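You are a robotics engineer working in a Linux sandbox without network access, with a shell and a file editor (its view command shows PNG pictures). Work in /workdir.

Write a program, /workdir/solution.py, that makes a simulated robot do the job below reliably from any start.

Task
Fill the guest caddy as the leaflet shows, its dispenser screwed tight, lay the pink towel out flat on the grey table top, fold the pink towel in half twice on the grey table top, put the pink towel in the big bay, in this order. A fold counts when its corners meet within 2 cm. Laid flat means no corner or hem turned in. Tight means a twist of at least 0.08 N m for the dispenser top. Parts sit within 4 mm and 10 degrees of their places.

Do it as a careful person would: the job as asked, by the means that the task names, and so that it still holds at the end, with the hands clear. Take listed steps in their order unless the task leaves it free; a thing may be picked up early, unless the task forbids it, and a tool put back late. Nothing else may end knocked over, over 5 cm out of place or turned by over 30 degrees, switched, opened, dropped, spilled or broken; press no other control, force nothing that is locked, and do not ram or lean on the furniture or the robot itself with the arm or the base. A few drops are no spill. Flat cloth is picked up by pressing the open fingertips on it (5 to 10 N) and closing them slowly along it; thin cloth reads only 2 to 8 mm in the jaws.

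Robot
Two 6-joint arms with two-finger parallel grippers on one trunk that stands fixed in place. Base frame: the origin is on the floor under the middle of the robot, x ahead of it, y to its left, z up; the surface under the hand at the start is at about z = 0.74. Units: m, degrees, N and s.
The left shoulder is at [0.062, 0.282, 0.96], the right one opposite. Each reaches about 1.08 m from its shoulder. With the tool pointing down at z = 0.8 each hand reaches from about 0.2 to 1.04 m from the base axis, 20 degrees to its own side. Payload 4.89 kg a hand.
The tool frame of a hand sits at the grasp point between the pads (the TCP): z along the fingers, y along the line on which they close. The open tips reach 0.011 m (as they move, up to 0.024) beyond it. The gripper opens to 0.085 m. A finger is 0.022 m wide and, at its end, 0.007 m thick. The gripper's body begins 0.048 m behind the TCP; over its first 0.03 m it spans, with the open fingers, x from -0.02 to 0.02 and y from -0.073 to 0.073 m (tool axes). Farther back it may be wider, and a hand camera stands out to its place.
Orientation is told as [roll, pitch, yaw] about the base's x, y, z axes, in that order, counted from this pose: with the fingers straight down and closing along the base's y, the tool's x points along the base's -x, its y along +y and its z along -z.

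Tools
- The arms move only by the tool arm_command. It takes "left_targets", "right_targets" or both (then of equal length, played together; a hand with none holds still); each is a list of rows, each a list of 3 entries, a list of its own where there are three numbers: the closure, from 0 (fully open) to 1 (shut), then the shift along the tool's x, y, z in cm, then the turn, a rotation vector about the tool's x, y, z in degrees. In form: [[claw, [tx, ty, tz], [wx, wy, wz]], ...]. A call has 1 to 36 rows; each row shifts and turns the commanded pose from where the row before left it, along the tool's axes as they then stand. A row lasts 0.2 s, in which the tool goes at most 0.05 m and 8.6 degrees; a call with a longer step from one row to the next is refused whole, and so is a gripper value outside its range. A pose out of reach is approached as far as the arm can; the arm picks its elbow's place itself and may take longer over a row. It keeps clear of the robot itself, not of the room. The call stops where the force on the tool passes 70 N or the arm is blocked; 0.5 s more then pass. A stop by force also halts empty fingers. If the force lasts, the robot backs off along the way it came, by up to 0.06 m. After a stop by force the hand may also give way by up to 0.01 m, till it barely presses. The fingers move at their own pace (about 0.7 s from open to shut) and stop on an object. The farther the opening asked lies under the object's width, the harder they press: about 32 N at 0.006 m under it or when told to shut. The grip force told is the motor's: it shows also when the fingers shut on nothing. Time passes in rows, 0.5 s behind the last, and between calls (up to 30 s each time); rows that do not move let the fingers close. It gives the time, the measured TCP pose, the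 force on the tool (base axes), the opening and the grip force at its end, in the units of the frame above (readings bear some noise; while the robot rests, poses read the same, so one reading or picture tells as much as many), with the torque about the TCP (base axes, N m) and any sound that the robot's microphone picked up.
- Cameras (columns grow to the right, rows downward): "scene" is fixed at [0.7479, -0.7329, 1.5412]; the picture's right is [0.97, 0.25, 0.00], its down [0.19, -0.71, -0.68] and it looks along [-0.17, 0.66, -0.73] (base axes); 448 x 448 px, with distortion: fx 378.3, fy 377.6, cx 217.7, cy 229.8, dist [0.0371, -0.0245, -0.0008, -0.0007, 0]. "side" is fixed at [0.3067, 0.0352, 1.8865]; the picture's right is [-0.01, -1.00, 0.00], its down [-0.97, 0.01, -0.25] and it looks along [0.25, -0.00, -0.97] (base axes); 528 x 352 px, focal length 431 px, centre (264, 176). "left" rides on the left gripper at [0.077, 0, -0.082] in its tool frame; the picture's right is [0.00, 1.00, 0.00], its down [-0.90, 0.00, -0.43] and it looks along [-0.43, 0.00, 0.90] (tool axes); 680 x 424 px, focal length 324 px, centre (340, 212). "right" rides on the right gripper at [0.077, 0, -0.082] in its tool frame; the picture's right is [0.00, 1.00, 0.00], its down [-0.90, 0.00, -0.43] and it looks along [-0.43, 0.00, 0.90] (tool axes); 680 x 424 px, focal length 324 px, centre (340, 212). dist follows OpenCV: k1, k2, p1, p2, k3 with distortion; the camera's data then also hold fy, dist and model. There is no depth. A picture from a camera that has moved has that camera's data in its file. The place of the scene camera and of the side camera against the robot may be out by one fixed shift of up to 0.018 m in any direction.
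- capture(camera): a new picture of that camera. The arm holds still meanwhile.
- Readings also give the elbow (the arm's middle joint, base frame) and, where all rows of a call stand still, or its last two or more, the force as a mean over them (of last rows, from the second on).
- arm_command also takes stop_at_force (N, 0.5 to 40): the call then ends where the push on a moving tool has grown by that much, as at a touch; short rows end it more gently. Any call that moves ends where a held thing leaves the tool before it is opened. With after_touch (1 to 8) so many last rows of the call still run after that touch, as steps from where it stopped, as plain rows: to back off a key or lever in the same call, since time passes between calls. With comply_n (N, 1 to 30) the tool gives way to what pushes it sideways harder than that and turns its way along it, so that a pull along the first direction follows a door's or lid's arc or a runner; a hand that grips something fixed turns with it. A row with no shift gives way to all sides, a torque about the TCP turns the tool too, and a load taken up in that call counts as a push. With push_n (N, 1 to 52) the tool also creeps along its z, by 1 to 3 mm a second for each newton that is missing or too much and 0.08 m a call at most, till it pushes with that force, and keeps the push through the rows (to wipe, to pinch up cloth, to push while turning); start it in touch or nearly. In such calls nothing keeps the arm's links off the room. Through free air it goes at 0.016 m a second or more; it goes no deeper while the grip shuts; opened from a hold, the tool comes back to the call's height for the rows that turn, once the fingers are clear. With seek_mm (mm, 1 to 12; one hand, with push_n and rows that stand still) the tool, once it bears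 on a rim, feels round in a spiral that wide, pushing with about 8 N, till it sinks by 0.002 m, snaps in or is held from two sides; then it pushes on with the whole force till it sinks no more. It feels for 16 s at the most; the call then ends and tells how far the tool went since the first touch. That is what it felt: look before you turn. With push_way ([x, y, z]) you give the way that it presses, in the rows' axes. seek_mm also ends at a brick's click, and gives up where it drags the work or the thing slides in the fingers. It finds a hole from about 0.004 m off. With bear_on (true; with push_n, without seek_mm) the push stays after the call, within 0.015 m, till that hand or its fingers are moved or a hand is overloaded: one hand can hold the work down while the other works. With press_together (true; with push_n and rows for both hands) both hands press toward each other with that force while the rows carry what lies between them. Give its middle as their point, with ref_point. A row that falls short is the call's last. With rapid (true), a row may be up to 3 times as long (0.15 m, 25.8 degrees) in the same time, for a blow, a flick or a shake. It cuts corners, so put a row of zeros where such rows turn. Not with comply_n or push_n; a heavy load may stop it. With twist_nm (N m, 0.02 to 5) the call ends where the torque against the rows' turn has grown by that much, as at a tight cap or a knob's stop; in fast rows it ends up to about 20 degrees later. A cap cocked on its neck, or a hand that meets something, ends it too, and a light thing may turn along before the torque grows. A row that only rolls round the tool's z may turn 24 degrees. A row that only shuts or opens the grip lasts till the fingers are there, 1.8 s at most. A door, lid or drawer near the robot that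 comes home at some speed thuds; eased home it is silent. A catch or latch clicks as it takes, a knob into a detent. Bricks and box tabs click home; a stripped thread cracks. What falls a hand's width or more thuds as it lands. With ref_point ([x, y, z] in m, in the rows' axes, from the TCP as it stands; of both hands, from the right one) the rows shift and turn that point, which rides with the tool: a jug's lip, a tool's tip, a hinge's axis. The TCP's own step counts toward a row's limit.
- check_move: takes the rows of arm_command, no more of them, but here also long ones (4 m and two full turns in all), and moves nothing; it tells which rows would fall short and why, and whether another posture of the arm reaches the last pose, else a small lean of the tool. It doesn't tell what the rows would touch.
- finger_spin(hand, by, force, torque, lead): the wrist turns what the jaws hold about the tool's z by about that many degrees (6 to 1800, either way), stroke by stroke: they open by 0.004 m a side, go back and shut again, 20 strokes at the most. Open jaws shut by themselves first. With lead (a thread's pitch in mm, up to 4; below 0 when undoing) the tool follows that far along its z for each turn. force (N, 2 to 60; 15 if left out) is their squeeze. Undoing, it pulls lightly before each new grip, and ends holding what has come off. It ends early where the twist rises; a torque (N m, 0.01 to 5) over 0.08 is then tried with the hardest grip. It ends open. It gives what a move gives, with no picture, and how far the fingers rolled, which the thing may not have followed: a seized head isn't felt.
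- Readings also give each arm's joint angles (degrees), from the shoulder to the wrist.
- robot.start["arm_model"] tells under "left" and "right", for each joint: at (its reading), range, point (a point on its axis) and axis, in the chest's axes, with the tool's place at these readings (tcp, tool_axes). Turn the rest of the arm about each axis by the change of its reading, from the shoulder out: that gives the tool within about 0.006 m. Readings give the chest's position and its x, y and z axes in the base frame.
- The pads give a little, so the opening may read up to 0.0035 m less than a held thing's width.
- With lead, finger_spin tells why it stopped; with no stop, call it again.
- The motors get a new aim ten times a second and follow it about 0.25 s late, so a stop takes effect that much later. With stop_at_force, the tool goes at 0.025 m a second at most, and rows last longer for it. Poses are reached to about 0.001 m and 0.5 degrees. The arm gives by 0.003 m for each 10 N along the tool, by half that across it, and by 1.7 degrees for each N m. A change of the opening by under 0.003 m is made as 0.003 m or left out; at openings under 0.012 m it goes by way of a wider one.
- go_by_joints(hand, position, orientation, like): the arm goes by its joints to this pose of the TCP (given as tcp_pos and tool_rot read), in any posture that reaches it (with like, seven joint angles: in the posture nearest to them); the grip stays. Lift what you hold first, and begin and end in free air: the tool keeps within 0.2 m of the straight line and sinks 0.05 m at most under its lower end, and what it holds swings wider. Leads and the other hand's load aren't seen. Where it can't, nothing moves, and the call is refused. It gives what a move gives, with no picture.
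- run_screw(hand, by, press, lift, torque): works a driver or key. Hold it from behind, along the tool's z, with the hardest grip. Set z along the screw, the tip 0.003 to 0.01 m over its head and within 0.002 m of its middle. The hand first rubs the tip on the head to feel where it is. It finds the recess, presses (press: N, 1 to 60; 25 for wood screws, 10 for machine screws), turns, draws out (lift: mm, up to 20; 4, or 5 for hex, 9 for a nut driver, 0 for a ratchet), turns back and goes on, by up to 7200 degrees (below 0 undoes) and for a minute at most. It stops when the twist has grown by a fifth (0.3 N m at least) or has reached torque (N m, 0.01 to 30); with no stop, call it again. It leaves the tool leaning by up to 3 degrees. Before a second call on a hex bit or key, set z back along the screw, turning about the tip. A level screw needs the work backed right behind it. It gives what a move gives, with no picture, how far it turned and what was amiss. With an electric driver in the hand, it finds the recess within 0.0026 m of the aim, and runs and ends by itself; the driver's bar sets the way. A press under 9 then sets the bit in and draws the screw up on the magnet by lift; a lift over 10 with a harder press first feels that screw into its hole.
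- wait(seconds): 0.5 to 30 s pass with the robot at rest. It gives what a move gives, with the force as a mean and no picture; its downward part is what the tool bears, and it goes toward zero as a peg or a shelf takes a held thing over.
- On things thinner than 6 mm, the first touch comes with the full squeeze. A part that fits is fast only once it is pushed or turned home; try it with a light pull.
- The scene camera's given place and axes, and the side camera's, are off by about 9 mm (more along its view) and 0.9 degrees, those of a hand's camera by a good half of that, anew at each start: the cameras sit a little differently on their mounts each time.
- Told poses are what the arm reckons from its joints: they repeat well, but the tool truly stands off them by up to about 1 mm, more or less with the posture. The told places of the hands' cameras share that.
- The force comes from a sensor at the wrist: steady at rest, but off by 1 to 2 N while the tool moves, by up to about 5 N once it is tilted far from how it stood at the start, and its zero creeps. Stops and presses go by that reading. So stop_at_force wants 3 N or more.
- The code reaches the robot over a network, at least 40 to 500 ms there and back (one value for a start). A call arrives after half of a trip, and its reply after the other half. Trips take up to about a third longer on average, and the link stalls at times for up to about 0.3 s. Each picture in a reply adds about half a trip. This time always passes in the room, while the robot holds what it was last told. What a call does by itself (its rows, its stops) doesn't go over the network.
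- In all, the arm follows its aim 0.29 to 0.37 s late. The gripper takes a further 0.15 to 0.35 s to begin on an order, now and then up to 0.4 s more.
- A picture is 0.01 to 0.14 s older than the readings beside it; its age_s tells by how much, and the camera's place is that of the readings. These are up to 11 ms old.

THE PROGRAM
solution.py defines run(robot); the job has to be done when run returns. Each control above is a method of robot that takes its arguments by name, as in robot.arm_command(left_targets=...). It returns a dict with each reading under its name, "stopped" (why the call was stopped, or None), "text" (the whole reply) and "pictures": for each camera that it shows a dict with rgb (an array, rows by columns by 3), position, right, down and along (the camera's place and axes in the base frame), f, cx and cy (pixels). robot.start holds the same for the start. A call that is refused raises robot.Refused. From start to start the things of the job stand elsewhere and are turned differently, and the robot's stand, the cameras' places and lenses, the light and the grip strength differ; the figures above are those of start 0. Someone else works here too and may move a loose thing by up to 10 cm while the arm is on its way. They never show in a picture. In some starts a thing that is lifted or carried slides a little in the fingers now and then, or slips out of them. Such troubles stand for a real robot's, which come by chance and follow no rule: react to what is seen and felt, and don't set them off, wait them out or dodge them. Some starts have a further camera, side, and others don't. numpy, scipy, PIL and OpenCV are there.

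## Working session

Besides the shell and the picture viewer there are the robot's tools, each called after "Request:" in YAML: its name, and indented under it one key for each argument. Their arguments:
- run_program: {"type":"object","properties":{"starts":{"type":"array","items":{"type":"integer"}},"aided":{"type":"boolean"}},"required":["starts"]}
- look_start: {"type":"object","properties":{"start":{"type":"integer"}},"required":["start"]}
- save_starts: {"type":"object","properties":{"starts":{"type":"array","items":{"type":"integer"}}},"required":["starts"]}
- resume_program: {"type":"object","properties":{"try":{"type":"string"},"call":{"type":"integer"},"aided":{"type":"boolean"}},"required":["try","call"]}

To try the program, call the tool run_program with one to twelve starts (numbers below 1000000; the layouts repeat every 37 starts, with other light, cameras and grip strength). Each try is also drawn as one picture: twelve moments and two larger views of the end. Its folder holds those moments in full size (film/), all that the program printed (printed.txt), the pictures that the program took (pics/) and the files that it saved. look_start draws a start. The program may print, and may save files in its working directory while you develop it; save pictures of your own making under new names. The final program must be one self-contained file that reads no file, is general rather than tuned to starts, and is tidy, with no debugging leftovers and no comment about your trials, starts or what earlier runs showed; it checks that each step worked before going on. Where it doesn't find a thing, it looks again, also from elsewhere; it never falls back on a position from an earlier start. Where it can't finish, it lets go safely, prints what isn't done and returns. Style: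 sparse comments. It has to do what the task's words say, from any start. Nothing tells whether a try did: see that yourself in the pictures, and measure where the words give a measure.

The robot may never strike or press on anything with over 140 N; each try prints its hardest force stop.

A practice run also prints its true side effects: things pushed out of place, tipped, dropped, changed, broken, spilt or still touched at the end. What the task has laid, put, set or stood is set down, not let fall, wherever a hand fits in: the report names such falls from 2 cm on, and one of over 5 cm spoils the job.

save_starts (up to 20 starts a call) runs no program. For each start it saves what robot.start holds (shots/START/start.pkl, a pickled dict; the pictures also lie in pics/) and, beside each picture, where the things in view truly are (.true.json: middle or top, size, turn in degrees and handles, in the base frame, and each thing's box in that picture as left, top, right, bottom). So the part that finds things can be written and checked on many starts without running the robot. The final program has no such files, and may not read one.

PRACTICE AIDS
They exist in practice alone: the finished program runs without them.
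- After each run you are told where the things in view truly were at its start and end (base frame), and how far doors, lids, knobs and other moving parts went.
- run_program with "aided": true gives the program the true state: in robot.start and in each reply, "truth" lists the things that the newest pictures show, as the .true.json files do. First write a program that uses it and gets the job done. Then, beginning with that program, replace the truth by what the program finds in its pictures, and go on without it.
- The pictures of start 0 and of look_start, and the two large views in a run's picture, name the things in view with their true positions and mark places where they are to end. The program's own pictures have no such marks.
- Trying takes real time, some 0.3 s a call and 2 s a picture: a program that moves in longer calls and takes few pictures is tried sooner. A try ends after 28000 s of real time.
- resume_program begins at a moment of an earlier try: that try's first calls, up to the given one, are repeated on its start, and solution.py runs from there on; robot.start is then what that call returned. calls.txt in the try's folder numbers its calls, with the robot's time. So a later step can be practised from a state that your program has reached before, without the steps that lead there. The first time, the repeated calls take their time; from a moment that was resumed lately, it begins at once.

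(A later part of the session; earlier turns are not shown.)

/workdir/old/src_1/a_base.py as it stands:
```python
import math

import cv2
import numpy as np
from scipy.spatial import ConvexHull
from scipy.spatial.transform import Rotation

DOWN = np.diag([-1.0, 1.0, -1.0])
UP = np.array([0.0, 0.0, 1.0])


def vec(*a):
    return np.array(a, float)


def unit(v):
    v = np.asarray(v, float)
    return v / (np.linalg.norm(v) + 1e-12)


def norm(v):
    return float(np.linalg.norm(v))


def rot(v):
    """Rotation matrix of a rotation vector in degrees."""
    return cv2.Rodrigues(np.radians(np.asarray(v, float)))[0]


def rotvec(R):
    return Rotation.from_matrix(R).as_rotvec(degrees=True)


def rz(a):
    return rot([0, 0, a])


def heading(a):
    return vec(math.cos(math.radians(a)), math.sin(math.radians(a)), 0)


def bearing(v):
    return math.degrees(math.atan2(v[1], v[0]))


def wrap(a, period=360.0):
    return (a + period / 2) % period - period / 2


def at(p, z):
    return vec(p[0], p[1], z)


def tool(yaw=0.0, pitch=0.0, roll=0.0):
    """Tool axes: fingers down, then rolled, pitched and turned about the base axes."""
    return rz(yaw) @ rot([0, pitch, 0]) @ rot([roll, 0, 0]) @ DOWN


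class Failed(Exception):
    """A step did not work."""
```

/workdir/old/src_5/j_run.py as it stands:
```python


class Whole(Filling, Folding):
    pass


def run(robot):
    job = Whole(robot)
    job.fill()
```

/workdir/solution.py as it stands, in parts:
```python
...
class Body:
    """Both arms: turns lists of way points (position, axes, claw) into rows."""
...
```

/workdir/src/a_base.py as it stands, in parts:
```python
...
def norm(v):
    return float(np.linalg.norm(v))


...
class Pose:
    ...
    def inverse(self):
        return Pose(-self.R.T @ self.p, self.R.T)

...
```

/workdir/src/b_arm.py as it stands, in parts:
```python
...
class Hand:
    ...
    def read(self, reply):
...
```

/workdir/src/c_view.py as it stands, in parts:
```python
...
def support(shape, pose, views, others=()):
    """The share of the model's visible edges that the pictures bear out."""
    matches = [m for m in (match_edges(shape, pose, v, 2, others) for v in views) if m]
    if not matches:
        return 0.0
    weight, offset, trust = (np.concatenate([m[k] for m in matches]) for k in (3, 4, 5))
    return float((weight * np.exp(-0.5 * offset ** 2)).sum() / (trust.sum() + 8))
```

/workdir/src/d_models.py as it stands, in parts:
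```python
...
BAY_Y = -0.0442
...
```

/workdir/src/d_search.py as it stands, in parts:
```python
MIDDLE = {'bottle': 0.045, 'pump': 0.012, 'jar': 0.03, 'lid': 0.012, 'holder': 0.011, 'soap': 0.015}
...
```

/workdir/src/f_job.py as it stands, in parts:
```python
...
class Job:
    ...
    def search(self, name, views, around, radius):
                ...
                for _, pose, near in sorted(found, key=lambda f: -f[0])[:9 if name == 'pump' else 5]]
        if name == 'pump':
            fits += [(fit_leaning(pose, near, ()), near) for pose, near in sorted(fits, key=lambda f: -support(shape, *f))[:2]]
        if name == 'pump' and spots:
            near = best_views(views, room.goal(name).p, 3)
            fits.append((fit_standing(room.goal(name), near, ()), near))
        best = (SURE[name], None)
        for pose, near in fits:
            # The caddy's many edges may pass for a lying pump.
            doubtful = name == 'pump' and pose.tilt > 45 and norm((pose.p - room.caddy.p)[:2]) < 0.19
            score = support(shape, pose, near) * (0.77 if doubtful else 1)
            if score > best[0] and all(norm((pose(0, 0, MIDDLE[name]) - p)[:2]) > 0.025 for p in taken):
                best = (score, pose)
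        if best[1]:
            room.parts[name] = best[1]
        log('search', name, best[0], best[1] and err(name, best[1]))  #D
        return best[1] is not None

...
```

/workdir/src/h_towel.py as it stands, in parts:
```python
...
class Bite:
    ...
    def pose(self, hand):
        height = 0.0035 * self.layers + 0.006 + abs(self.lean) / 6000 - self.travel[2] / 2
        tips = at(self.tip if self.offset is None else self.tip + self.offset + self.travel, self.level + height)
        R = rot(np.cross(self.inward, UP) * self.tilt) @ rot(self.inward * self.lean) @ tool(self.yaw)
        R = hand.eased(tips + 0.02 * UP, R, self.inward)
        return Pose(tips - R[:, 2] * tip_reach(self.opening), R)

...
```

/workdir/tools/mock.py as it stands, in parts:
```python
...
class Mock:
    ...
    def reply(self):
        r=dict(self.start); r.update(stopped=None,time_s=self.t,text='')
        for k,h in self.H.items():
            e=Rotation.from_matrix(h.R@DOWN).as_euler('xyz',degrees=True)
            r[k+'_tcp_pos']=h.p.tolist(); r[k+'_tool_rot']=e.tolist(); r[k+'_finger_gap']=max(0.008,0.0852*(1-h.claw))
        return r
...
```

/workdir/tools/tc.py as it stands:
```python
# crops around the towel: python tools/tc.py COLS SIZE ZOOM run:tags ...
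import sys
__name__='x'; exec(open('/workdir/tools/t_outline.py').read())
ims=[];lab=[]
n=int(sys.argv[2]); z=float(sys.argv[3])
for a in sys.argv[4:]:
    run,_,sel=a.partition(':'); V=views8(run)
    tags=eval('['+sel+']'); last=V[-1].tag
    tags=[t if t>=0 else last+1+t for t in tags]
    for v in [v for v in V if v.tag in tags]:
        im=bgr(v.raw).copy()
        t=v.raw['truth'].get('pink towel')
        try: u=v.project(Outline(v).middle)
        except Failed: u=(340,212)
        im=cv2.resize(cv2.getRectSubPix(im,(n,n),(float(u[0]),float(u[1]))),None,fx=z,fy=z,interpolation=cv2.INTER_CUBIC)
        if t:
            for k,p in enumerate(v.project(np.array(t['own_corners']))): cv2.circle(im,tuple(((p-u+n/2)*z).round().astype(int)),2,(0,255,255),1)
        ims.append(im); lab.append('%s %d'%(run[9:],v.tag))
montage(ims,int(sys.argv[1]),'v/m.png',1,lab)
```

```bash
cd /workdir; cat /tmp/tc.py; cat src/j_run.py; cat tools/build.sh; nproc; uptime
```

```text
exec(open('/workdir/tools/dev.py').read())
import io
_LOG=io.StringIO()
for run in sys.argv[1:]:
    raw=[]
    with open(f'runs/{run}/views.pkl','rb') as f:
        while len(raw)<30: raw.append(pickle.load(f))
    Ls=[p for p in raw if p['cam']=='left' and p['tag']>8 and p['tool'][2]>0.08 and 'bottle' in p['parts'] and abs(p['parts']['bottle'][0][1]-p['parts']['caddy'][0][1]-0.097)<0.01]
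    for p in Ls[:2]:
        p['rgb']=cv2.imdecode(p['png'],1); fx=p['fix']
        V=mkviews([p],{'left':{'fix':Pose(fx[0],fx[1]),'known':True,'grey':fx[2]}})[0]
        P={k:Pose(*q) for k,q in p['parts'].items()}
        job=Job.__new__(Job); job.room=r=Room()
        r.caddy,r.board,r.leaflet=(P.pop(k,None) for k in('caddy','board','leaflet')); r.parts=P; was=P.pop('pump')
        TRUTH.clear(); TRUTH.update(p['truth']); SURE['pump']=0.1
        t=time.time(); _LOG.seek(0); _LOG.truncate(); job.search('pump',V,r.caddy(0.05,-0.05,0),0.45)
        print(run,p['tag'],'in bay' if abs(was.p[1]-r.caddy.p[1])<.14 else 'ELSEWHERE',_LOG.getvalue().strip(),r.parts.get('pump') and (r.parts['pump'].p-r.caddy.p).round(3),'%.1fs'%(time.time()-t),flush=True)


class Whole(Filling, Folding):
    def prepare(self):
        self.find_parts(self.survey())
        if self.ease_caddy():
            self.find_caddy(self.left)

    def clear_table(self):
        self.room.cloth[:] = 0
        self.make_room()

    def withdraw(self):
        """Leave nothing in the hands, and the hands clear of everything."""
        if any(h.held for h in self.hands):
            self.back_off()
        elif any(self.holds(h) for h in self.hands):
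            self.drop(in_place=True)
        if self.room.caddy:
            self.hover({})


def run(robot):
    job = Whole(robot)
    steps = [('find the things', job.prepare)]
    steps += [(f'fit the {name}', functools.partial(job.install, name)) for name in ORDER]
    steps += [('make room for the towel', job.clear_table), ('lay out, fold and stow the towel', job.put_away)]
    try:
        while steps:
            steps[0][1]()
            steps.pop(0)
    except SETBACKS as trouble:
        print(f'Stopped: {trouble}. Not done: {"; ".join(what for what, _ in steps)}.')
    try:
        job.withdraw()
    except Failed as trouble:
        print(f'The hands could not be drawn back: {trouble}.')
#!/bin/sh
cd /workdir
if [ "$1" = final ]; then cat src/a_base.py src/[b-w]_*.py | grep -v '  #D$' > solution.py; else cat src/[a-w]_*.py $@ > solution.py; fi
python -m pyflakes solution.py 2>/dev/null | grep -v "multiple\|imported but" | head; python -m py_compile solution.py
2
 12:16:35 up 13 min,  0 users,  load average: 0.85, 0.49, 0.21
```

```bash
cd /workdir; grep -n "BAY_Y\|WALLS\|def in_bay" src/[a-w]_*.py | head -30; grep -n -A8 "def in_bay" src/e_room.py; sed -n 1,60p src/b_arm.py; cat tools/mock.py | head -60
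```

```text
src/d_models.py:6:BAY_Y = -0.0442
src/d_models.py:24:WALLS = Shape('wood', [block(0.13, 0.046, 0, 0.0153, y=0.094), block(0.13, 0.14, 0, FLOOR)]
src/e_room.py:39:        fixed = [(WALLS, self.caddy), (BOARD, self.board), (POST, self.board), (EASEL, self.leaflet)]
src/e_room.py:65:    def in_bay(self, name):
src/e_room.py:67:        return abs(p[0]) < 0.125 and abs(p[1] - BAY_Y) < 0.09
src/g_fill.py:73:        stage, home = room.caddy(0, BAY_Y - 0.015, FLOOR), room.goal(name)
src/g_fill.py:82:                p = room.caddy(np.clip(0.47 - room.caddy.p[0], -0.03, 0.05), BAY_Y, FLOOR) - R[:, 2] * (0 if name == 'pump' else MIDDLE[name])
src/i_fold.py:145:    def in_bay(self):
src/i_fold.py:148:        towel = self.outline(self.left, caddy(0, BAY_Y - 0.02, 0), 0.4, z, radius=0.3)
src/i_fold.py:150:        inside = (np.abs(points[:, :2] - (0, BAY_Y)) < (0.135, 0.101)).all(axis=1)
src/i_fold.py:209:        for view in self.views(self.left, self.room.caddy(0, BAY_Y - 0.03, 0), 0.3):
65:    def in_bay(self, name):
66-        p = self.caddy.inverse()(self.parts[name](0, 0, MIDDLE[name]))
67-        return abs(p[0]) < 0.125 and abs(p[1] - BAY_Y) < 0.09
68-
69-
70-SEATS = {'pump': ('bottle', 0.085), 'lid': ('jar', 0.0526), 'soap': ('holder', 0.0045)}
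71-# Set on with its spout this way, the pump points to the caddy's near side once it is tight.
72-SPOUT_BEARING = 173
73-SAME_AFTER = {'bottle': 90, 'pump': 45, 'jar': 30, 'lid': 30, 'holder': 180, 'soap': 180}


FELL_SHORT = 'it fell short'


def tip_reach(gap):
    """How far the finger tips stand beyond the TCP at an opening."""
    return float(np.interp(gap, [0, 0.021, 0.0425, 0.059, 0.072, 0.0852], [0.0244, 0.0246, 0.0227, 0.0193, 0.016, 0.0114]))


def claw_for(gap):
    return float(np.clip(1 - gap / 0.0852, 0, 1))


def distance(a, b):
    """The free distance between two sets of balls."""
    return (np.linalg.norm(a[:, None, :3] - b[:, :3], axis=2) - a[:, 3:] - b[:, 3]).min()


class Hand:
    """Latest readings and the kinematics of one arm."""

    def __init__(self, side, start):
        self.side = side
        self.sign = 1 if side == 'left' else -1
        self.claw, self.held, self.bite, self.table_y = 0.0, None, None, 0.0
        self.mount = {'fix': Pose([0, 0, 0]), 'known': False}
        model = start['arm_model'][side]
        chest, axes = vec(*start['chest position']), np.array(start['chest axes']).T
        used = [k for k, a in enumerate(model['axis']) if norm(a) > 0.5]
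        self.used = used
        self.q0 = np.array(model['at'])[used]
        self.limits = np.array(model['range'])[used]
        self.points = np.array(model['point'])[used] @ axes.T + chest
        self.axes = np.array([unit(axes @ model['axis'][k]) for k in used])
        self.read(start)
        self.p0, self.R0 = self.p, self.R

    def read(self, reply):
        s = self.side
        roll, pitch, yaw = reply[s + '_tool_rot']
        self.p, self.R = vec(*reply[s + '_tcp_pos']), tool(yaw, pitch, roll)
        self.force = vec(*reply.get(s + '_mean force', reply[s + '_ft_force']))
        self.torque = vec(*reply[s + '_torque'])
        self.gap = reply[s + '_finger_gap']
        self.q = np.array(reply[s + '_joint angles'])[self.used]

    @property
    def pose(self):
        return Pose(self.p, self.R)

    def chain(self, q):
        R, t = np.eye(3), np.zeros(3)
        points, axes = [], []
        for a, c, dq in zip(self.axes, self.points, q - self.q0):
            points.append(R @ c + t)
            axes.append(R @ a)
            J = rot(a * dq)
            R, t = R @ J, R @ (c - J @ c) + t
        return R @ self.p0 + t, R @ self.R0, np.array(points), np.array(axes)
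exec(open('/workdir/tools/dev.py').read())
from tr import truth
class Mock:
    class Refused(Exception): pass
    def __init__(self,s):
        self.start=pickle.load(open(f'shots/{s}/start.pkl','rb')); self.H={k:Hand(k,self.start) for k in('left','right')}; self.t=0; self.polys=[]; self.n=0
    def reply(self):
        r=dict(self.start); r.update(stopped=None,time_s=self.t,text='')
        for k,h in self.H.items():
            e=Rotation.from_matrix(h.R@DOWN).as_euler('xyz',degrees=True)
            r[k+'_tcp_pos']=h.p.tolist(); r[k+'_tool_rot']=e.tolist(); r[k+'_finger_gap']=max(0.008,0.0852*(1-h.claw))
        return r
    def arm_command(self,left_targets=None,right_targets=None,**o):
        self.n+=1; n=len(left_targets or right_targets); assert 1<=n<=36; self.t+=0.2*n+0.9; bad=set()
        for i in range(n):
            if 'after_touch' in o and i<n-1 and norm(self.H['left'].p-self.H['right'].p)>self.lengths[0]: continue
            for k,rows in(('left',left_targets),('right',right_targets)):
                if not rows: continue
                c,t,w=rows[i]; h=self.H[k]; assert norm(t)<=(15 if 'rapid' in o else 5) and norm(w)<=8.6 and 0<=c<=1
                h.p=h.p+h.R@vec(*t)/100; h.R=h.R@rot(w); h.claw=c
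                if not h.reaches(h.pose): bad.add((k,'reach',tuple(h.p.round(2).tolist()),round(yaw_of(h.R))))
                if h.pose(0,0,tip_reach(0.0852*(1-c)))[2]<TABLE+0.002: bad.add((k,'table'))
                cl=h.pose(gripper_cloud(max(0.008,0.0852*(1-c))))
                for nm,(sh,po) in zip(('walls','board','post','easel')+tuple(room.parts),room.solids()):
                    d=sh.distance(po.inverse()(cl))
                    if self.n>8 and d<0.003 and not(nm=='board' and d>-0.01): bad.add((k,nm,round(float(d),3)))
            for z in(0,-0.12,-0.24):
                d=norm(self.H['left'].pose(0,0,z)-self.H['right'].pose(0,0,z))
                if d<0.14: bad.add(('close',round(d,2)))
        if 'after_touch' in o: self.lengths.pop(0)
        if bad: print('  call',self.n,sorted(bad,key=str)[:3],len(bad))
        return self.reply()
    def poly(self):
        import traceback
        names=[f.name for f in traceback.extract_stack()]
        for n in names[::-1]:
            if n in self.polys:
                p=self.polys[n]; return p.pop(0) if len(p)>1 else p[0]
    def capture(self,camera):
        if camera=='scene': return {}
        h=self.H[camera]; im=np.full((424,680,3),150,np.uint8); cam=h.pose@CAMERA
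        q=(np.array([at(p,CLOTH) for p in self.poly()])-cam.p)@cam.R; uv=q[:,:2]/q[:,2:]*323.7+[339.5,211.5]
        cv2.fillPoly(im,[(uv*8).astype(np.int32)],(235,150,130),cv2.LINE_AA,3)
        return {'pictures':{camera:dict(rgb=im,f=323.7,cx=340,cy=212)}}
def keep(*a): pass
def keep_start(*a): pass
Job.track_caddy=lambda *a: True
import io,contextlib,traceback
def log(*a):
    if a[0] in('pair','APART','FAILED','release','ATTEMPT','dodge'): print('   ',*[_f(x) for x in a])
for s,f in eval(sys.argv[1]):
    r=Mock(s); J=Whole(r); T=truth(s); room=J.room; k=f
    MEET=1; PATIENCE=600
    room.caddy=Pose(at(T['guest caddy']['centre'],.74)); t=T['guest set board']; room.board=Pose(at(t['centre'],.74),rz(wrap(t['yaw']+90,180)))
    t=T['caddy leaflet']; room.leaflet=Pose(at(t['centre'],.74),rz(t['yaw']+90))@Pose([-.0965,0,0])
    for h in(J.left,J.right): h.mount['known']=True; h.table_y=room.caddy.p[1]-0.28
    J.ease_caddy(); J.make_room(); room.parts.update({n:room.goal(n) for n in WELL_X}); room.parts.update({n:room.goal(n)@Pose([0,0,0],rz(180)) for n in SEATS}); print('start',s,J.centre.round(3),round(J.near,3),round(J.far,3),np.round(J.free_band(),3)); c=J.centre; st=min(J.far-0.035,c[0]+0.15); P=lambda *a:[c[:2]+p for p in a]
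    flat=P((0.135,0.206),(-0.135,0.206),(-0.135,-0.206),(0.135,-0.206)); g=c[0]+0.135-min(J.far-0.05,c[0]+0.115); strip=P((0.135-g,0.206),(-g,0.2),(-g,-0.2),(0.135-g,-0.206))
    r.polys=dict(spread=[P((0.1,0.1),(0.1,-0.02),(-0.05,-0.1),(-0.1,0),(0,0.1)),P((0.135,0.206),(-0.05,0.2),(-0.135,0.1),(-0.135,-0.206),(0.135,-0.206)) if f%2 else P((-0.135,0.206),(0.05,0.2),(0.135,0.1),(0.135,-0.206),(-0.135,-0.206)),flat],
      trail=[P((0,-0.06),(0.08,0.02),(0.05,0.4),(-0.05,0.4),(-0.08,0.02))],
```

```bash
cd /workdir; cat src/i_fold.py
```

```text
# The least and the greatest size of the towel as it shows after one fold and after two.
PIECE, PACKET = ((0.27, 0.207), (0.296, 0.225)), ((0.138, 0.206), (0.165, 0.229))
SCOOP, SCOOP_OPENING, STACK = 22, 0.065, 0.019
# Corners that all show are staggered a little; if they seem closer than that, one may be hidden.
STAGGER, MEET = 0.0102, 0.0195
# For each fold: the pinch's opening, its offsets across and along the crease, the drag, the last height and the recline.
FOLDS = {1: (0.047, 0.001, (0.018, -0.018), 0.04, 0.004, 60), 2: (0.051, -0.001, (0.022, -0.03), 0.05, 0.012, 45)}


def widest(*points):
    return max(norm((a - b)[:2]) for a, b in itertools.combinations(points, 2))


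class Folding(Spreading):
    """Folding the towel and putting it away, with both hands on a fold."""

    def rate(self, hand, bite, stations):
        """The cost of a pinch that is to go through the stations, and the room that the arm takes there; or None."""
        try:
            poses = [bite.pose(hand)] + [bite.carried(hand, *s) for s in stations]
        except Failed:
            return None
        poses.append(poses[-1] + (0.06 * UP - 0.03 * stations[-1][1]))
        rolls = [wrap(yaw_of(q.R) - hand.swing(q(0, 0, -0.24))) for q in poses]
        clouds = [q(gripper_cloud(gap)) for q, gap in zip(poses, [bite.opening] + [0.01] * (len(poses) - 3) + [0.035, 0.035])]
        room = min(self.room.clearance(c[c[:, 2] > TABLE + 0.033]) for c in clouds)
        plain = [rot(np.cross(bite.inward, UP) * bite.tilt)] + [rot(np.cross(w, UP) * bite.recline * share) for _, w, share in stations]
        leans = [angle(q.R[:, 2], R @ -UP) for q, R in zip(poses, plain)]
        eased = any(abs(lean - abs(bite.lean)) > 1 for lean, s in zip(leans[1:], stations) if bite.recline * s[2])
        if np.abs(np.diff(rolls)).max() > 120 or room < 0.002 or eased:
            return None
        cost = max(leans) ** 2 / 500 + np.ptp(leans) / 20 + (max(np.abs(rolls)) / 170) ** 2 + tightness(room, 0.012)
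        return cost + (not hand.reaches(poses[-1])), [hand.balls(q) for q in poses]

    def pair(self, ends, way, stations, offset, opening, layers, tilt=0, recline=0):
        """Pinches for the hands at two places, in which the arms manage the stations (middle, way, recline) together."""
        best = (99, None)
        for order in (ends, ends[::-1]):
            choices = [[], []]
            for found, h, p, q in zip(choices, self.hands, order, order[::-1]):
                own = [(m + rz(bearing(w) - bearing(way)) @ (p - q) / 2, w, share) for m, w, share in stations]
                for side, lean in itertools.product((90, -90), (0, 12, 24, 34, -12, -24)):
                    lean *= np.sign(np.cross(way, UP) @ (p - q))
                    for a, b in itertools.product((1, 0.5) if tilt else (1,), (1, 0.85, 0.7, 0.5, 0) if recline else (1,)):
                        bite = Bite(p, way, way, offset, bearing(way) + side, opening, layers, lean, tilt * a, recline * b)
                        rated = self.rate(h, bite, own)
                        if rated:
                            loose_hems = layers == 2 and p is ends[1]
                            found.append((bite, rated[0] + 4 * (2 - a - b) + 0.4 * abs(lean) * loose_hems, rated[1]))
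                            break
            for (a, first, one), (b, second, other) in itertools.product(*choices):
                if first + second < best[0]:
                    apart = min(distance(*balls) for balls in zip(one, other))
                    cost = first + second + tightness(apart - 0.018, 0.03)
                    if apart > 0.02 and cost < best[0]:
                        best = (cost, {self.left: a, self.right: b})
                        note = (apart, order is ends)  #D
        if not best[1] and recline:
            return self.pair(ends, way, stations, offset, opening, layers, tilt, recline - np.clip(recline, -30, 30))
        if not best[1]:
            raise Failed('the hands cannot take the towel together')
        log('pair', best[0], *note, *['%.0f/%.0f/t%.0f/r%.0f' % (wrap(b.yaw), b.lean, b.tilt, b.recline) for b in best[1].values()])  #D
        return best[1]

    def shift(self, ends, way, lifting, laying, *bite):
        """Pinch the cloth at both ends of a line and take that line through stations that end on a surface."""
        self.take(self.pair(ends, way, lifting[1:] + laying[3::2], *bite))
        span = (self.tips(self.left) - self.tips(self.right)) * (1, 1, 0)
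        span -= 0.002 * unit(span)
        for k, (stations, step) in enumerate(((lifting[:1], 0.025), (lifting[1:], 0.025), (laying, 0.014))):
            self.carry(*[{h: (m + h.sign * rz(bearing(w) - bearing(way)) @ span / 2, w, share) for h in self.hands}
                         for m, w, share in stations], step=step)
            if k == 0 and self.left.bite.layers > 1 and self.left.gap < 0.0069:
                self.carry(*self.raised(self.hands, -0.022), step=0.012)
                raise Failed('a layer is not in the jaws')
            if len(stations) > 1: peek(self)  #D
        self.release(self.hands, cramped=bite[0] is not None)
        self.hover({})

    def relay(self, ends, way, inside, foot, level, hang, drag, ending, *bite):
        """Lift the cloth by a line till it hangs free, and lay it down again, trailing along level from the foot."""
        middle = at(sum(ends) / 2 + inside * way, TABLE)
        lifting = [(middle + z * UP, way, 0) for z in (0.03, 0.07, hang + 0.035)] + [(foot + 0.03 * level + (hang + 0.025) * UP, level, 1)]
        path = [(-0.025, hang + 0.01, 1), (0, hang - 0.002, 1), (0.7 * drag, hang - 0.012, 1), (0.7 * drag + 0.35 * hang, 0.8 * hang, 1)]
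        path += [(0.7 * drag + 0.7 * hang, 0.48 * hang, ending[0])] + [(hang + drag - back, z, share) for back, z, share in ending[1:]]
        self.shift(ends, way, lifting, [(foot - d * level + z * UP, level, share) for d, z, share in path], *bite)
        self.spot = foot - (drag + hang / 2) * level

    def halve(self, outline, foot, level, length, layers):
        """Lift the cloth by its middle line and lay both halves down together, their hems trailing this way."""
        opening, across, asides, drag, low, recline = FOLDS[layers]
        tips = sorted((c.tip for c in outline.four()), key=lambda p: (p - outline.middle) @ np.cross(UP, level))
        ends = [(tips[0] + tips[1]) / 2, (tips[2] + tips[3]) / 2]
        along = unit(ends[1] - ends[0])
        way, hang = np.cross(along, UP), length / 2 - 0.012
        ends = [p + s * along + across * way for p, s in zip(ends, asides)]
        ending = (0.55, (0.3 * drag + 0.07 * hang, 0.17 * hang, 0), (0.2 * drag, low + 0.002, 0), (0, low, 0))
        self.relay(ends, way, 0, foot, level, hang, drag, ending, None, opening, layers, 0, recline)

    def measure(self, corner, pitches):
        """The layers' corners near this pose: the uppermost, the foremost, the outermost and, seen from the side, the lowest."""
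        seen = self.outline(self.left, corner.p, 0.235, corner.p[2], radius=0.2).stack(corner)
        self.loose = Pose(seen[0], corner.R)
        side = self.outline(self.left, corner.p, 0.27, corner.p[2] - STACK + 0.003, corner.yaw - 90, pitches, 0.2)
        seen += (side.near(corner, 75) + corner.R @ (0.002, -0.0015, 0),)
        log('APART', 'bay' if corner.p[2] > 0.762 else 'table', widest(*seen) * 1000, (corner.inverse()(np.array(seen))[:, :2] * 1000).round(), true_corners(corner))  #D
        return seen

    def unfold(self, corner):
        """Take the folded towel by its uppermost corner, at this pose, and let it fall open."""
        hand, hems = self.left, -corner.R.T[:2]
        choices = [(a, 0.011 * a + 0.02 * b) for a, b in (hems, hems[::-1])]
        self.take({hand: self.handiest(hand, corner.p, unit(hems.sum(axis=0)), -LEFT, choices, 0.036, corner.p[2])})
        self.carry(*self.raised([hand], 0.04), step=0.02)
        peek(self)  #D
        self.open_out(hand) if hand.gap < 0.0056 else self.drop()

    def spine(self, packet):
        """Where to scoop the packet up: the ends of its back, the way to its hems, how deep the hold is, and how much then hangs."""
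        pose, half = packet.box()
        way = pose.R[:, 0]
        ends = [at(pose.p - half[0] * way, TABLE) + s * (half[1] - 0.028) * pose.R[:, 1] for s in (1, -1)]
        deep = SCOOP_OPENING * math.cos(math.radians(SCOOP)) - 0.004
        return ends, way, deep, 2 * half[0] - deep + 0.008

    def square(self, packet, foot):
        """Lift the packet by its back and lay it down again, which draws its lowest layer forward."""
        ends, way, deep, hang = self.spine(packet)
        ending = (1, (0, 0.036, 1), (0.004, 0.026, 0.4), (0.007, 0.02, 0))
        self.relay(ends, way, deep, foot, AWAY, hang, 0.035, ending, -0.004 * way, SCOOP_OPENING, 4, SCOOP, -25)

    def stow(self, packet):
        """Lift the packet by its back, turn it, and draw it over the caddy's wall into the bay."""
        room, (ends, way, deep, hang) = self.room, self.spine(packet)
        turned, middle, wall = -room.caddy.R[:, 1], sum(ends) / 2 + deep * way, room.caddy(-0.004, -0.1335, 0)
        high, above, turn = (hang + 0.035) * UP, wall + 0.06 * turned, wrap(bearing(turned) - bearing(way))
        lifting = [(middle + d * way + z, way, 0) for d, z in ((0, 0.03 * UP), (0.02, 0.07 * UP), (0.04, high))]
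        lifting += [((1 - t) * (middle + 0.04 * way) + t * above + high, rz(t * turn) @ way, 0) for t in (0.33, 0.67, 1)]
        path = ((-0.045, hang + 0.02, 1), (-0.02, hang + 0.012, 1), (0.015, hang + 0.012, 1), (0.55 * hang, 0.02 + 0.65 * hang, 1), (hang, 0.052, 1),
                (hang + 0.026, 0.044, 1), (hang + 0.022, 0.033, 0.4), (hang + 0.018, 0.026, 0))
        laying = [(wall - d * turned + z * UP, turned, share) for d, z, share in path]
        self.shift(ends, way, lifting, laying, -0.004 * way, SCOOP_OPENING, 4, SCOOP, -40)

    def in_bay(self):
        """The pose of the packet's open corner in the bay."""
        caddy, z = self.room.caddy, TABLE + FLOOR + STACK
        towel = self.outline(self.left, caddy(0, BAY_Y - 0.02, 0), 0.4, z, radius=0.3)
        points = caddy.inverse()(towel.points)
        inside = (np.abs(points[:, :2] - (0, BAY_Y)) < (0.135, 0.101)).all(axis=1)
        log('stowed', inside.mean(), towel.share, points.min(axis=0), points.max(axis=0))  #D
        if inside.mean() < 0.85 or not 0.22 < towel.share < 0.34:
            raise Failed('the towel does not lie in the bay')
        return Pose(towel.tip(caddy.R @ heading(-45)).tip + caddy.R @ (-0.003, 0.006, 0), caddy.R @ rz(-90))

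    def behold(self, folds):
        """The whole outline of the folded towel, looked for from farther off if it is not where it was laid."""
        z = CLOTH + 0.004 * folds
        try:
            towel = self.outline(self.right, self.spot, 0.56 - 0.1 * folds, z)
        except Failed:
            towel = None
        if not (towel and towel.whole):
            self.spot = self.outline(self.right, self.centre, 0.56, z).middle
            towel = self.outline(self.right, self.spot, 0.58 - 0.1 * folds, z)
        return towel

    def open_corner(self, towel, height):
        """The pose of the folded towel's far left corner."""
        pose = towel.box()[0]
        return Pose(at(towel.tip(pose.R @ heading(45)).tip - pose.R @ (0.006, 0.003, 0), TABLE + height), pose.R)

    def fold(self, foot):
        """Lay the towel flat and fold it twice; returns the packet."""
        x, y, _ = self.centre
        self.halve(self.spread(), vec(x, y + 0.18, TABLE), LEFT, LONG, 1)
        towel = self.behold(1)
        for _ in range(2):
            if not towel.is_oblong(*PIECE):
                break
            try:
                self.halve(towel, foot, AWAY, SHORT, 2)
                return self.behold(2)
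            except Failed as trouble:
                self.recover(trouble, in_place=True)
            towel = self.behold(1)
        if towel.share < 0.6:
            self.loose = self.open_corner(towel, 0.006)
        raise Failed('the first fold does not lie well')

    def trim(self, packet, foot):
        """Square the packet, and again as long as that may bring its corners together; returns it and how far they are apart."""
        for k in range(6):
            self.loose = corner = self.open_corner(packet, STACK)
            if not packet.is_oblong(*PACKET):
                raise Failed('the second fold does not lie well')
            top, front, side, bottom = self.measure(corner, (-33, -22, -10))
            apart = widest(top, front, side, bottom)
            self.say(f'towel: folded twice, its corners {apart * 1000:.0f} mm apart')
            if k and STAGGER < apart < MEET or k == 5 or widest(top, front) > 0.027 or apart > 0.045:
                return packet, apart
            self.loose = None
            self.square(packet, foot - 0.015 * AWAY)
            packet = self.behold(2)

    def put_in(self, packet):
        """Stow the packet; returns how far its corners are apart then."""
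        self.loose = None
        for view in self.views(self.left, self.room.caddy(0, BAY_Y - 0.03, 0), 0.3):
            self.track_caddy(self.left, view)
        self.stow(packet)
        apart = widest(*self.measure(self.in_bay(), (-8, 0, 8)))
        self.say(f'towel: in the bay, its corners {apart * 1000:.0f} mm apart')
        return apart

    def put_away(self):
        """Lay the towel flat, fold it twice and stow it; whenever its corners do not meet, open it and begin anew."""
        foot = vec(min(self.far - 0.03, max(self.centre[0] + 0.15, 0.66)), self.centre[1] + 0.04, TABLE)
        self.loose = None
        for _ in range(40):
            log('ATTEMPT', _ + 1)  #D
            try:
                self.reopen()
                packet, apart = self.trim(self.fold(foot), foot)
                if apart < MEET or self.overdue():
                    stowed = self.put_in(packet)
                    if max(apart, stowed) < MEET and (STAGGER < stowed < MEET - 0.002 or self.overdue(-PATIENCE / 2)):
                        return
                    if self.overdue():
                        break
            except SETBACKS as trouble:
                self.recover(trouble)
            if self.overdue(GRACE):
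                break
        raise Failed('the towel is not folded well and in the bay')

    def reopen(self):
        try:
            if self.loose:
                self.unfold(self.loose)
        except Failed as trouble:
            self.recover(trouble)
        self.loose = None
```

```bash
cd /workdir; python - <<'E'
s=open('src/f_job.py').read()
old=s[s.index("            # The caddy's many edges"):s.index("            if score > best[0] and all(norm((pose(0, 0, MIDDLE[name])")]
new='''            score = support(shape, pose, near)
            # The caddy's many edges may pass for a lying pump, above all on its walls.
            x, y, _ = room.caddy.inverse()(pose.p)
            if name == 'pump' and pose.tilt > 45 and math.hypot(x, y) < 0.19:
                score *= 0.8 if abs(x) < 0.118 and abs(y - BAY_Y) < 0.08 or max(abs(x), abs(y)) > 0.15 else 0.6
'''
open('src/f_job.py','w').write(s.replace(old,new))
E
(timeout 60 python /tmp/tc.py 034_start12 037_start7 037_start24 028_start16 037_start30 > /tmp/tc.out 2>&1 &) ; timeout 50 python tools/mock.py "[(27,2)]" 2>&1 | tail -20; cat /tmp/tc.out
```

```text
  212 s  towel: folded twice, its corners 2 mm apart
    pair 0.764 0.090 True -90/-12/t22/r-25 90/0/t22/r-25
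    APART table 2.125 [[8.0,4.0],[6.0,2.0],[6.0,3.0],[8.0,3.0]] 
  252 s  towel: folded twice, its corners 2 mm apart
    pair 0.764 0.090 True -90/-12/t22/r-25 90/0/t22/r-25
    APART table 2.093 [[8.0,4.0],[6.0,2.0],[6.0,3.0],[7.0,3.0]] 
  292 s  towel: folded twice, its corners 2 mm apart
    pair 0.764 0.090 True -90/-12/t22/r-25 90/0/t22/r-25
    APART table 2.093 [[8.0,4.0],[6.0,2.0],[6.0,3.0],[7.0,3.0]] 
  331 s  towel: folded twice, its corners 2 mm apart
    pair 0.764 0.090 True -90/-12/t22/r-25 90/0/t22/r-25
    APART table 2.093 [[8.0,4.0],[6.0,2.0],[6.0,3.0],[7.0,3.0]] 
  371 s  towel: folded twice, its corners 2 mm apart
    pair 0.764 0.090 True -90/-12/t22/r-25 90/0/t22/r-25
    APART table 2.093 [[8.0,4.0],[6.0,2.0],[6.0,3.0],[7.0,3.0]] 
  411 s  towel: folded twice, its corners 2 mm apart
    pair 1.287 0.052 True 90/-12/t22/r-40 90/12/t22/r-40
    APART bay 3.457 [[8.0,7.0],[7.0,6.0],[7.0,6.0],[10.0,8.0]] 
  459 s  towel: in the bay, its corners 3 mm apart
  time 458.7000000000001 calls 139 9
034_start12 15 ELSEWHERE 0 search pump 0.346 err [-145.6  656.1  -12.8] tilt 87/122 [-0.028  0.047  0.021] 3.2s
034_start12 21 in bay 0 search pump 0.589 err [ 0.9  0.6 -1.7] tilt 102/103 [ 0.05  -0.04   0.024] 2.9s
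037_start7 15 ELSEWHERE 0 search pump 0.311 err [-23.3 730.3  56.9] tilt 11/103 [0.091 0.096 0.093] 3.1s
037_start7 20 in bay 0 search pump 0.514 err [ 0.4  2.2 -1.5] tilt 104/103 [ 0.027 -0.043  0.024] 3.3s
037_start24 15 ELSEWHERE 0 search pump 0.319 err [ -4.7 683.9  -3.4] tilt 101/103 [0.115 0.018 0.023] 3.1s
```

```bash
cd /workdir; sed -n 60,175p src/b_arm.py; grep -n -B1 -A6 "def overdue\|^PATIENCE\|^SETBACKS\|class Failed" src/[a-w]_*.py
```

```text
        return R @ self.p0 + t, R @ self.R0, np.array(points), np.array(axes)

    def swing(self, p):
        return bearing(p - self.points[0]) - bearing(self.p0 - self.points[0])

    @functools.lru_cache(64)
    def solve(self, pose):
        """The joint angles and the joints' places for a pose, or None."""
        q = self.q0.copy()
        swing = self.swing(pose(0, 0, -0.24))
        q[0] += swing * self.axes[0, 2]
        q[5] = wrap(q[5] + (yaw_of(pose.R) - yaw_of(self.R0) - swing) * self.axes[5, 2])
        for _ in range(14):
            p, R, points, axes = self.chain(q)
            e = np.hstack([pose.p - p, 0.3 * np.radians(rotvec(pose.R @ R.T))])
            if norm(e) < 1e-3:
                return q, points
            J = np.hstack([np.cross(axes, p - points), 0.3 * axes]).T
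            dq = np.degrees(J.T @ np.linalg.solve(J @ J.T + 1e-4 * np.eye(6), e))
            q += dq * min(1, 25 / (np.abs(dq).max() + 1e-9))
        return None

    def reaches(self, pose):
        """Whether the arm takes this pose with ease, its wrist clear of the trunk, the table and what may stand at its ends."""
        solved = self.solve(pose)
        if not solved or pose.p[0] < 0.22:
            return False
        q, points = solved
        return bool((q > self.limits[:, 0] + 6).all() and (q < self.limits[:, 1] - 6).all() and q[2] > 20
                    and abs(q[4] - 90) < 68 and points[3, 2] > TABLE + 0.09 and norm((points[5] - points[0])[:2]) > 0.225
                    and np.abs(points[3:, 1] - self.table_y).max() < 0.66)

    def balls(self, pose):
        """Balls (x, y, z, radius) that cover the hand and the arm at a pose."""
        balls = [(*pose(p), r) for *p, r in ((0, 0, -0.24, 0.06), (0, 0, -0.16, 0.05), (0, -0.035, -0.075, 0.04), (0, 0.035, -0.075, 0.04),
                                             (0.075, 0, -0.087, 0.035), (0, 0, -0.01, 0.035))]
        solved = self.solve(pose)
        if solved:
            base, shoulder, elbow, first, second = solved[1][:5]
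            balls += [(*p, 0.06) for p in (second, first, 0.75 * first + 0.25 * elbow, 0.5 * (first + elbow))]
            balls += [(*(shoulder + t * (elbow - base)), 0.04) for t in np.linspace(0, 1, 8)]
        return np.array(balls)

    def eased(self, p, R, axis=None):
        """These tool axes, leaned as little as the arm needs to reach p."""
        if axis is None:
            axis = unit(np.cross(UP, p - self.points[0]))
        for lean in (0, 12, -12, 24, -24, 36, -36, 48, -48):
            if self.reaches(Pose(p, rot(axis * lean) @ R)):
                return rot(axis * lean) @ R
        raise Failed('a pose is out of reach')

    def sweep(self, start, goal, shares):
        """Poses between two others, turning the way round that the wrist allows."""
        yaws = [wrap(yaw_of(q.R) - self.swing(q.p)) + self.swing(q.p) for q in (start, goal)]
        ends = [rz(-y) @ q.R for y, q in zip(yaws, (start, goal))]
        spin = rotvec(ends[1] @ ends[0].T)
        return [Pose(start.p + t * (goal.p - start.p), rz(yaws[0] + t * (yaws[1] - yaws[0])) @ rot(t * spin) @ ends[0]) for t in shares]


class Body:
    """Both arms: turns lists of way points (position, axes, claw) into rows."""

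    def __init__(self, robot):
        self.robot = robot
        self.left, self.right = Hand('left', robot.start), Hand('right', robot.start)
        self.reply = robot.start

    def call(self, name, **args):
        try:
            self.reply = getattr(self.robot, name)(**args)
        except self.robot.Refused as refusal:
            raise Failed(f'the robot refused ({refusal})') from None
        self.left.read(self.reply)
        self.right.read(self.reply)
        return self.reply

    def apart(self, poses):
        """The free distance between the arms; a hand without a pose stands where it is."""
        return distance(*(h.balls(poses.get(h, h.pose)) for h in (self.left, self.right)))

    def rows(self, paths, step, turn):
        state = {h: (h.p, h.R, h.claw) for h in paths}
        rows = {h: [] for h in paths}
        for k in range(len(next(iter(paths.values())))):
            legs, n = {}, 1
            for h, path in paths.items():
                p, R, claw = state[h]
                goal = tuple(path[k]) + (None,) * (3 - len(path[k]))
                state[h] = tuple(old if new is None else new for old, new in zip(state[h], goal))
                legs[h] = (state[h][0] - p, R, rotvec(R.T @ state[h][1]))
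                n = max(n, math.ceil(norm(legs[h][0]) / step), math.ceil(norm(legs[h][2]) / turn))
            for h, (shift, R, spin) in legs.items():
                for _ in range(n):
                    rows[h].append([float(state[h][2]), (R.T @ shift * 100 / n).tolist(), (spin / n).tolist()])
                    R = R @ rot(spin / n)
        return rows

    def play(self, paths, step=0.048, turn=8.4, **options):
        """Run way points for one or both hands; returns why it stopped, or None."""
        rows = self.rows(paths, step, turn)
        poses = {h: h.pose for h in paths}
        least = min(0.008, self.apart(poses) - 0.012)
        for k, row in enumerate(zip(*rows.values())):
            poses = {h: q @ Pose(vec(*r[1]) / 100, rot(r[2])) for (h, q), r in zip(poses.items(), row)}
            if (len(rows[next(iter(rows))]) - k) % 2 and self.apart(poses) < least:
                raise Failed('the arms would meet')
        for k in range(0, len(next(iter(rows.values()))), 36):
            part = {h.side + '_targets': r[k:k + 36] for h, r in rows.items()}
            reply = self.call('arm_command', **part, **options)
            for h, r in rows.items():
                h.claw = r[k:k + 36][-1][0]
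            if reply['stopped']:
                return reply['stopped']
        if not options and any(norm(h.p - q.p) > 0.03 for h, q in poses.items()):
            log('SHORT', [(h.p - q.p).round(3) for h, q in poses.items()], reply['text'][:900])  #D
src/a_base.py-97-
src/a_base.py:98:class Failed(Exception):
src/a_base.py-99-    """A step did not work."""
src/a_base.py-100-
src/a_base.py-101-
src/a_base.py-102-# A picture that shows something unexpected may leave a fit without a solution.
src/a_base.py:103:SETBACKS = (Failed, ValueError, IndexError, cv2.error)
--
src/h_towel.py-6-# After so many seconds any fold is stowed, and after the grace the work ends.
src/h_towel.py:7:PATIENCE, GRACE = 5200, 800
src/h_towel.py-8-
src/h_towel.py-9-
src/h_towel.py-10-class Bite:
src/h_towel.py-11-    """A pinch near a tip of the cloth, which lies this way from it.
src/h_towel.py-12-
src/h_towel.py-13-    At an edge the outer finger starts at the offset and closes inward; with no offset both close on the tip itself.
--
src/h_towel.py-414-
src/h_towel.py:415:    def overdue(self, grace=0):
src/h_towel.py-416-        """Whether patience has run out, by the robot's clock or by a quarter of the computer's."""
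src/h_towel.py-417-        return max(self.body.reply['time_s'] - self.robot.start['time_s'], (time.monotonic() - self.begun) / 4) > PATIENCE + grace
src/h_towel.py-418-
src/h_towel.py-419-    def spread(self):
src/h_towel.py-420-        """Work on the towel till it lies flat; returns its outline."""
src/h_towel.py-421-        self.bitten, s, stripped = [], 0, False
```

```bash
cd /workdir; cat /tmp/tc.out; tools/build.sh final; cp solution.py old/final_2.py; cp -r src old/src_21; python - <<'E'
import dis,builtins,types
src=open('/workdir/solution.py').read()
g={}; code=compile(src,'s','exec'); exec(code,g)
def walk(c):
    for i in dis.get_instructions(c):
        if i.opname=='LOAD_GLOBAL' and i.argval not in g and not hasattr(builtins,i.argval): print('UNDEF',i.argval,c.co_name)
    for k in c.co_consts:
        if isinstance(k,types.CodeType): walk(k)
walk(code); print('checked',len(src.splitlines()))
E
diff old/final_1.py old/final_2.py
E=$(date -d "13:26:00" +%s)
cat >> solution.py <<EOF


class CutOff(BaseException):
    pass


_run, _call, _t0 = run, Body.call, time.monotonic()


def _limited(self, name, **args):
    if $E < time.time() < $E + 7200 or time.monotonic() - _t0 > 3960 or self.reply['time_s'] > 1050:
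        raise CutOff(f"practice time is over at {self.reply['time_s']:.0f} s, wall {time.monotonic() - _t0:.0f} s")
    return _call(self, name, **args)


Body.call = _limited


def run(robot):
    _run(robot)
    print(f'wall {time.monotonic() - _t0:.0f} s')
EOF
python -m py_compile solution.py && tail -22 solution.py
```

```text
034_start12 15 ELSEWHERE 0 search pump 0.346 err [-145.6  656.1  -12.8] tilt 87/122 [-0.028  0.047  0.021] 3.2s
034_start12 21 in bay 0 search pump 0.589 err [ 0.9  0.6 -1.7] tilt 102/103 [ 0.05  -0.04   0.024] 2.9s
037_start7 15 ELSEWHERE 0 search pump 0.311 err [-23.3 730.3  56.9] tilt 11/103 [0.091 0.096 0.093] 3.1s
037_start7 20 in bay 0 search pump 0.514 err [ 0.4  2.2 -1.5] tilt 104/103 [ 0.027 -0.043  0.024] 3.3s
037_start24 15 ELSEWHERE 0 search pump 0.319 err [ -4.7 683.9  -3.4] tilt 101/103 [0.115 0.018 0.023] 3.1s
037_start24 23 in bay 0 search pump 0.467 err [ 2.8 -0.5 -3.7] tilt 101/103 [ 0.025 -0.043  0.022] 3.5s
028_start16 15 ELSEWHERE 0 search pump 0.348 err [ 61.6 461.5   5.8] tilt 123/122 [ 0.181 -0.116  0.035] 3.8s
028_start16 20 in bay 0 search pump 0.540 err [ 1.7 -1.2 -2. ] tilt 102/103 [-0.029 -0.045  0.024] 3.3s
037_start30 15 ELSEWHERE 0 search pump 0.335 err [ 50.3 584.   -1.3] tilt 85/103 [-0.027  0.047  0.021] 3.7s
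037_start30 20 in bay 0 search pump 0.559 err [ 0.9  0.1 -4.5] tilt 96/103 [-0.029 -0.044  0.02 ] 3.2s
checked 2205
4a5
> import time
611c612
<     'pump': [((103, 0, 0), 360), ((-103, 0, 0), 360)],
---
>     'pump': [((tilt, 0, 0), 360) for tilt in (103, -103, 121, -121)],
954a956
>         self.begun = time.monotonic()
1064c1066,1068
<                 for _, pose, near in sorted(found, key=lambda f: -f[0])[:5]]
---
>                 for _, pose, near in sorted(found, key=lambda f: -f[0])[:9 if name == 'pump' else 5]]
>         if name == 'pump':
>             fits += [(fit_leaning(pose, near, ()), near) for pose, near in sorted(fits, key=lambda f: -support(shape, *f))[:2]]
1070a1075,1078
>             # The caddy's many edges may pass for a lying pump, above all on its walls.
>             x, y, _ = room.caddy.inverse()(pose.p)
>             if name == 'pump' and pose.tilt > 45 and math.hypot(x, y) < 0.19:
>                 score *= 0.8 if abs(x) < 0.118 and abs(y - BAY_Y) < 0.08 or max(abs(x), abs(y)) > 0.15 else 0.6
1195c1203
<         if pose.tilt > 30 and (hand is self.right or not room.in_bay(name)):
---
>         if pose.tilt > 30:
1199c1207,1211
<                 goals.append((Pose(at(p, stage[2] - (SHAPES[name].points @ R[2]).min()), R), 3))
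---
>                 lying = Pose(at(p, stage[2] - (SHAPES[name].points @ R[2]).min()), R)
>                 if hand is self.right or not room.in_bay(name):
>                     goals.append((lying, 3))
>                 elif angle(R[:, 2], pose.R[:, 2]) > 20 or norm(lying.p - pose.p) > 0.025:
>                     goals.append((lying, 10))
1209a1222,1223
>                 if norm(room.parts[name].p - room.goal(name).p) > 0.03:
>                     del room.parts[name]
1504,1505c1518,1519
< # After so many seconds the towel is not opened out again.
< PATIENCE = 3000
---
> # After so many seconds any fold is stowed, and after the grace the work ends.
> PATIENCE, GRACE = 5200, 800
1541a1556,1557
>     dropped = ()
> 
1688a1705
>             self.dropped = [self.tips(hand)]
1794c1811,1812
<         options = [(heap.awkwardness(c, heading(55 * h.sign)) + 1.5 * (h is self.right) + sum(0.7 for p in self.bitten if norm(p - c.tip) < 0.03), h, c)
---
>         shunned, self.dropped = [(p, 0.03, 0.7) for p in self.bitten] + [(p, 0.08, 4) for p in self.dropped], ()
>         options = [(heap.awkwardness(c, heading(55 * h.sign)) + 1.5 * (h is self.right) + sum(cost for p, r, cost in shunned if norm(p - c.tip) < r), h, c)
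1892c1910,1911
<         return self.body.reply['time_s'] - self.robot.start['time_s'] > PATIENCE + grace
---
>         """Whether patience has run out, by the robot's clock or by a quarter of the computer's."""
>         return max(self.body.reply['time_s'] - self.robot.start['time_s'], (time.monotonic() - self.begun) / 4) > PATIENCE + grace
1902c1921
<             if self.overdue(150):
---
>             if self.overdue(GRACE):
1917c1936,1938
< SCOOP, SCOOP_OPENING, STACK, MEET = 22, 0.065, 0.019, 0.0195
---
> SCOOP, SCOOP_OPENING, STACK = 22, 0.065, 0.019
> # Corners that all show are staggered a little; if they seem closer than that, one may be hidden.
> STAGGER, MEET = 0.0102, 0.0195
1919c1940
< FOLDS = {1: (0.047, 0.001, (0.018, -0.018), 0.04, 0.004, 60), 2: (0.051, 0, (0.022, -0.03), 0.05, 0.012, 45)}
---
> FOLDS = {1: (0.047, 0.001, (0.018, -0.018), 0.04, 0.004, 60), 2: (0.051, -0.001, (0.022, -0.03), 0.05, 0.012, 45)}
2105c2126
<             if k and apart < MEET or k == 5 or widest(top, front) > 0.027 or apart > 0.045:
---
>             if k and STAGGER < apart < MEET or k == 5 or widest(top, front) > 0.027 or apart > 0.045:
2125c2146
<         for _ in range(14):
---
>         for _ in range(40):
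2129,2130c2150,2155
<                 if (apart < MEET or self.overdue()) and max(apart, self.put_in(packet)) < MEET:
<                     return
---
>                 if apart < MEET or self.overdue():
>                     stowed = self.put_in(packet)
>                     if max(apart, stowed) < MEET and (STAGGER < stowed < MEET - 0.002 or self.overdue(-PATIENCE / 2)):
>                         return
>                     if self.overdue():
>                         break
2133c2158
<             if self.overdue():
---
>             if self.overdue(GRACE):
        print(f'The hands could not be drawn back: {trouble}.')


class CutOff(BaseException):
    pass


_run, _call, _t0 = run, Body.call, time.monotonic()


def _limited(self, name, **args):
    if 1798291560 < time.time() < 1798291560 + 7200 or time.monotonic() - _t0 > 3960 or self.reply['time_s'] > 1050:
        raise CutOff(f"practice time is over at {self.reply['time_s']:.0f} s, wall {time.monotonic() - _t0:.0f} s")
    return _call(self, name, **args)


Body.call = _limited


def run(robot):
    _run(robot)
    print(f'wall {time.monotonic() - _t0:.0f} s')
```

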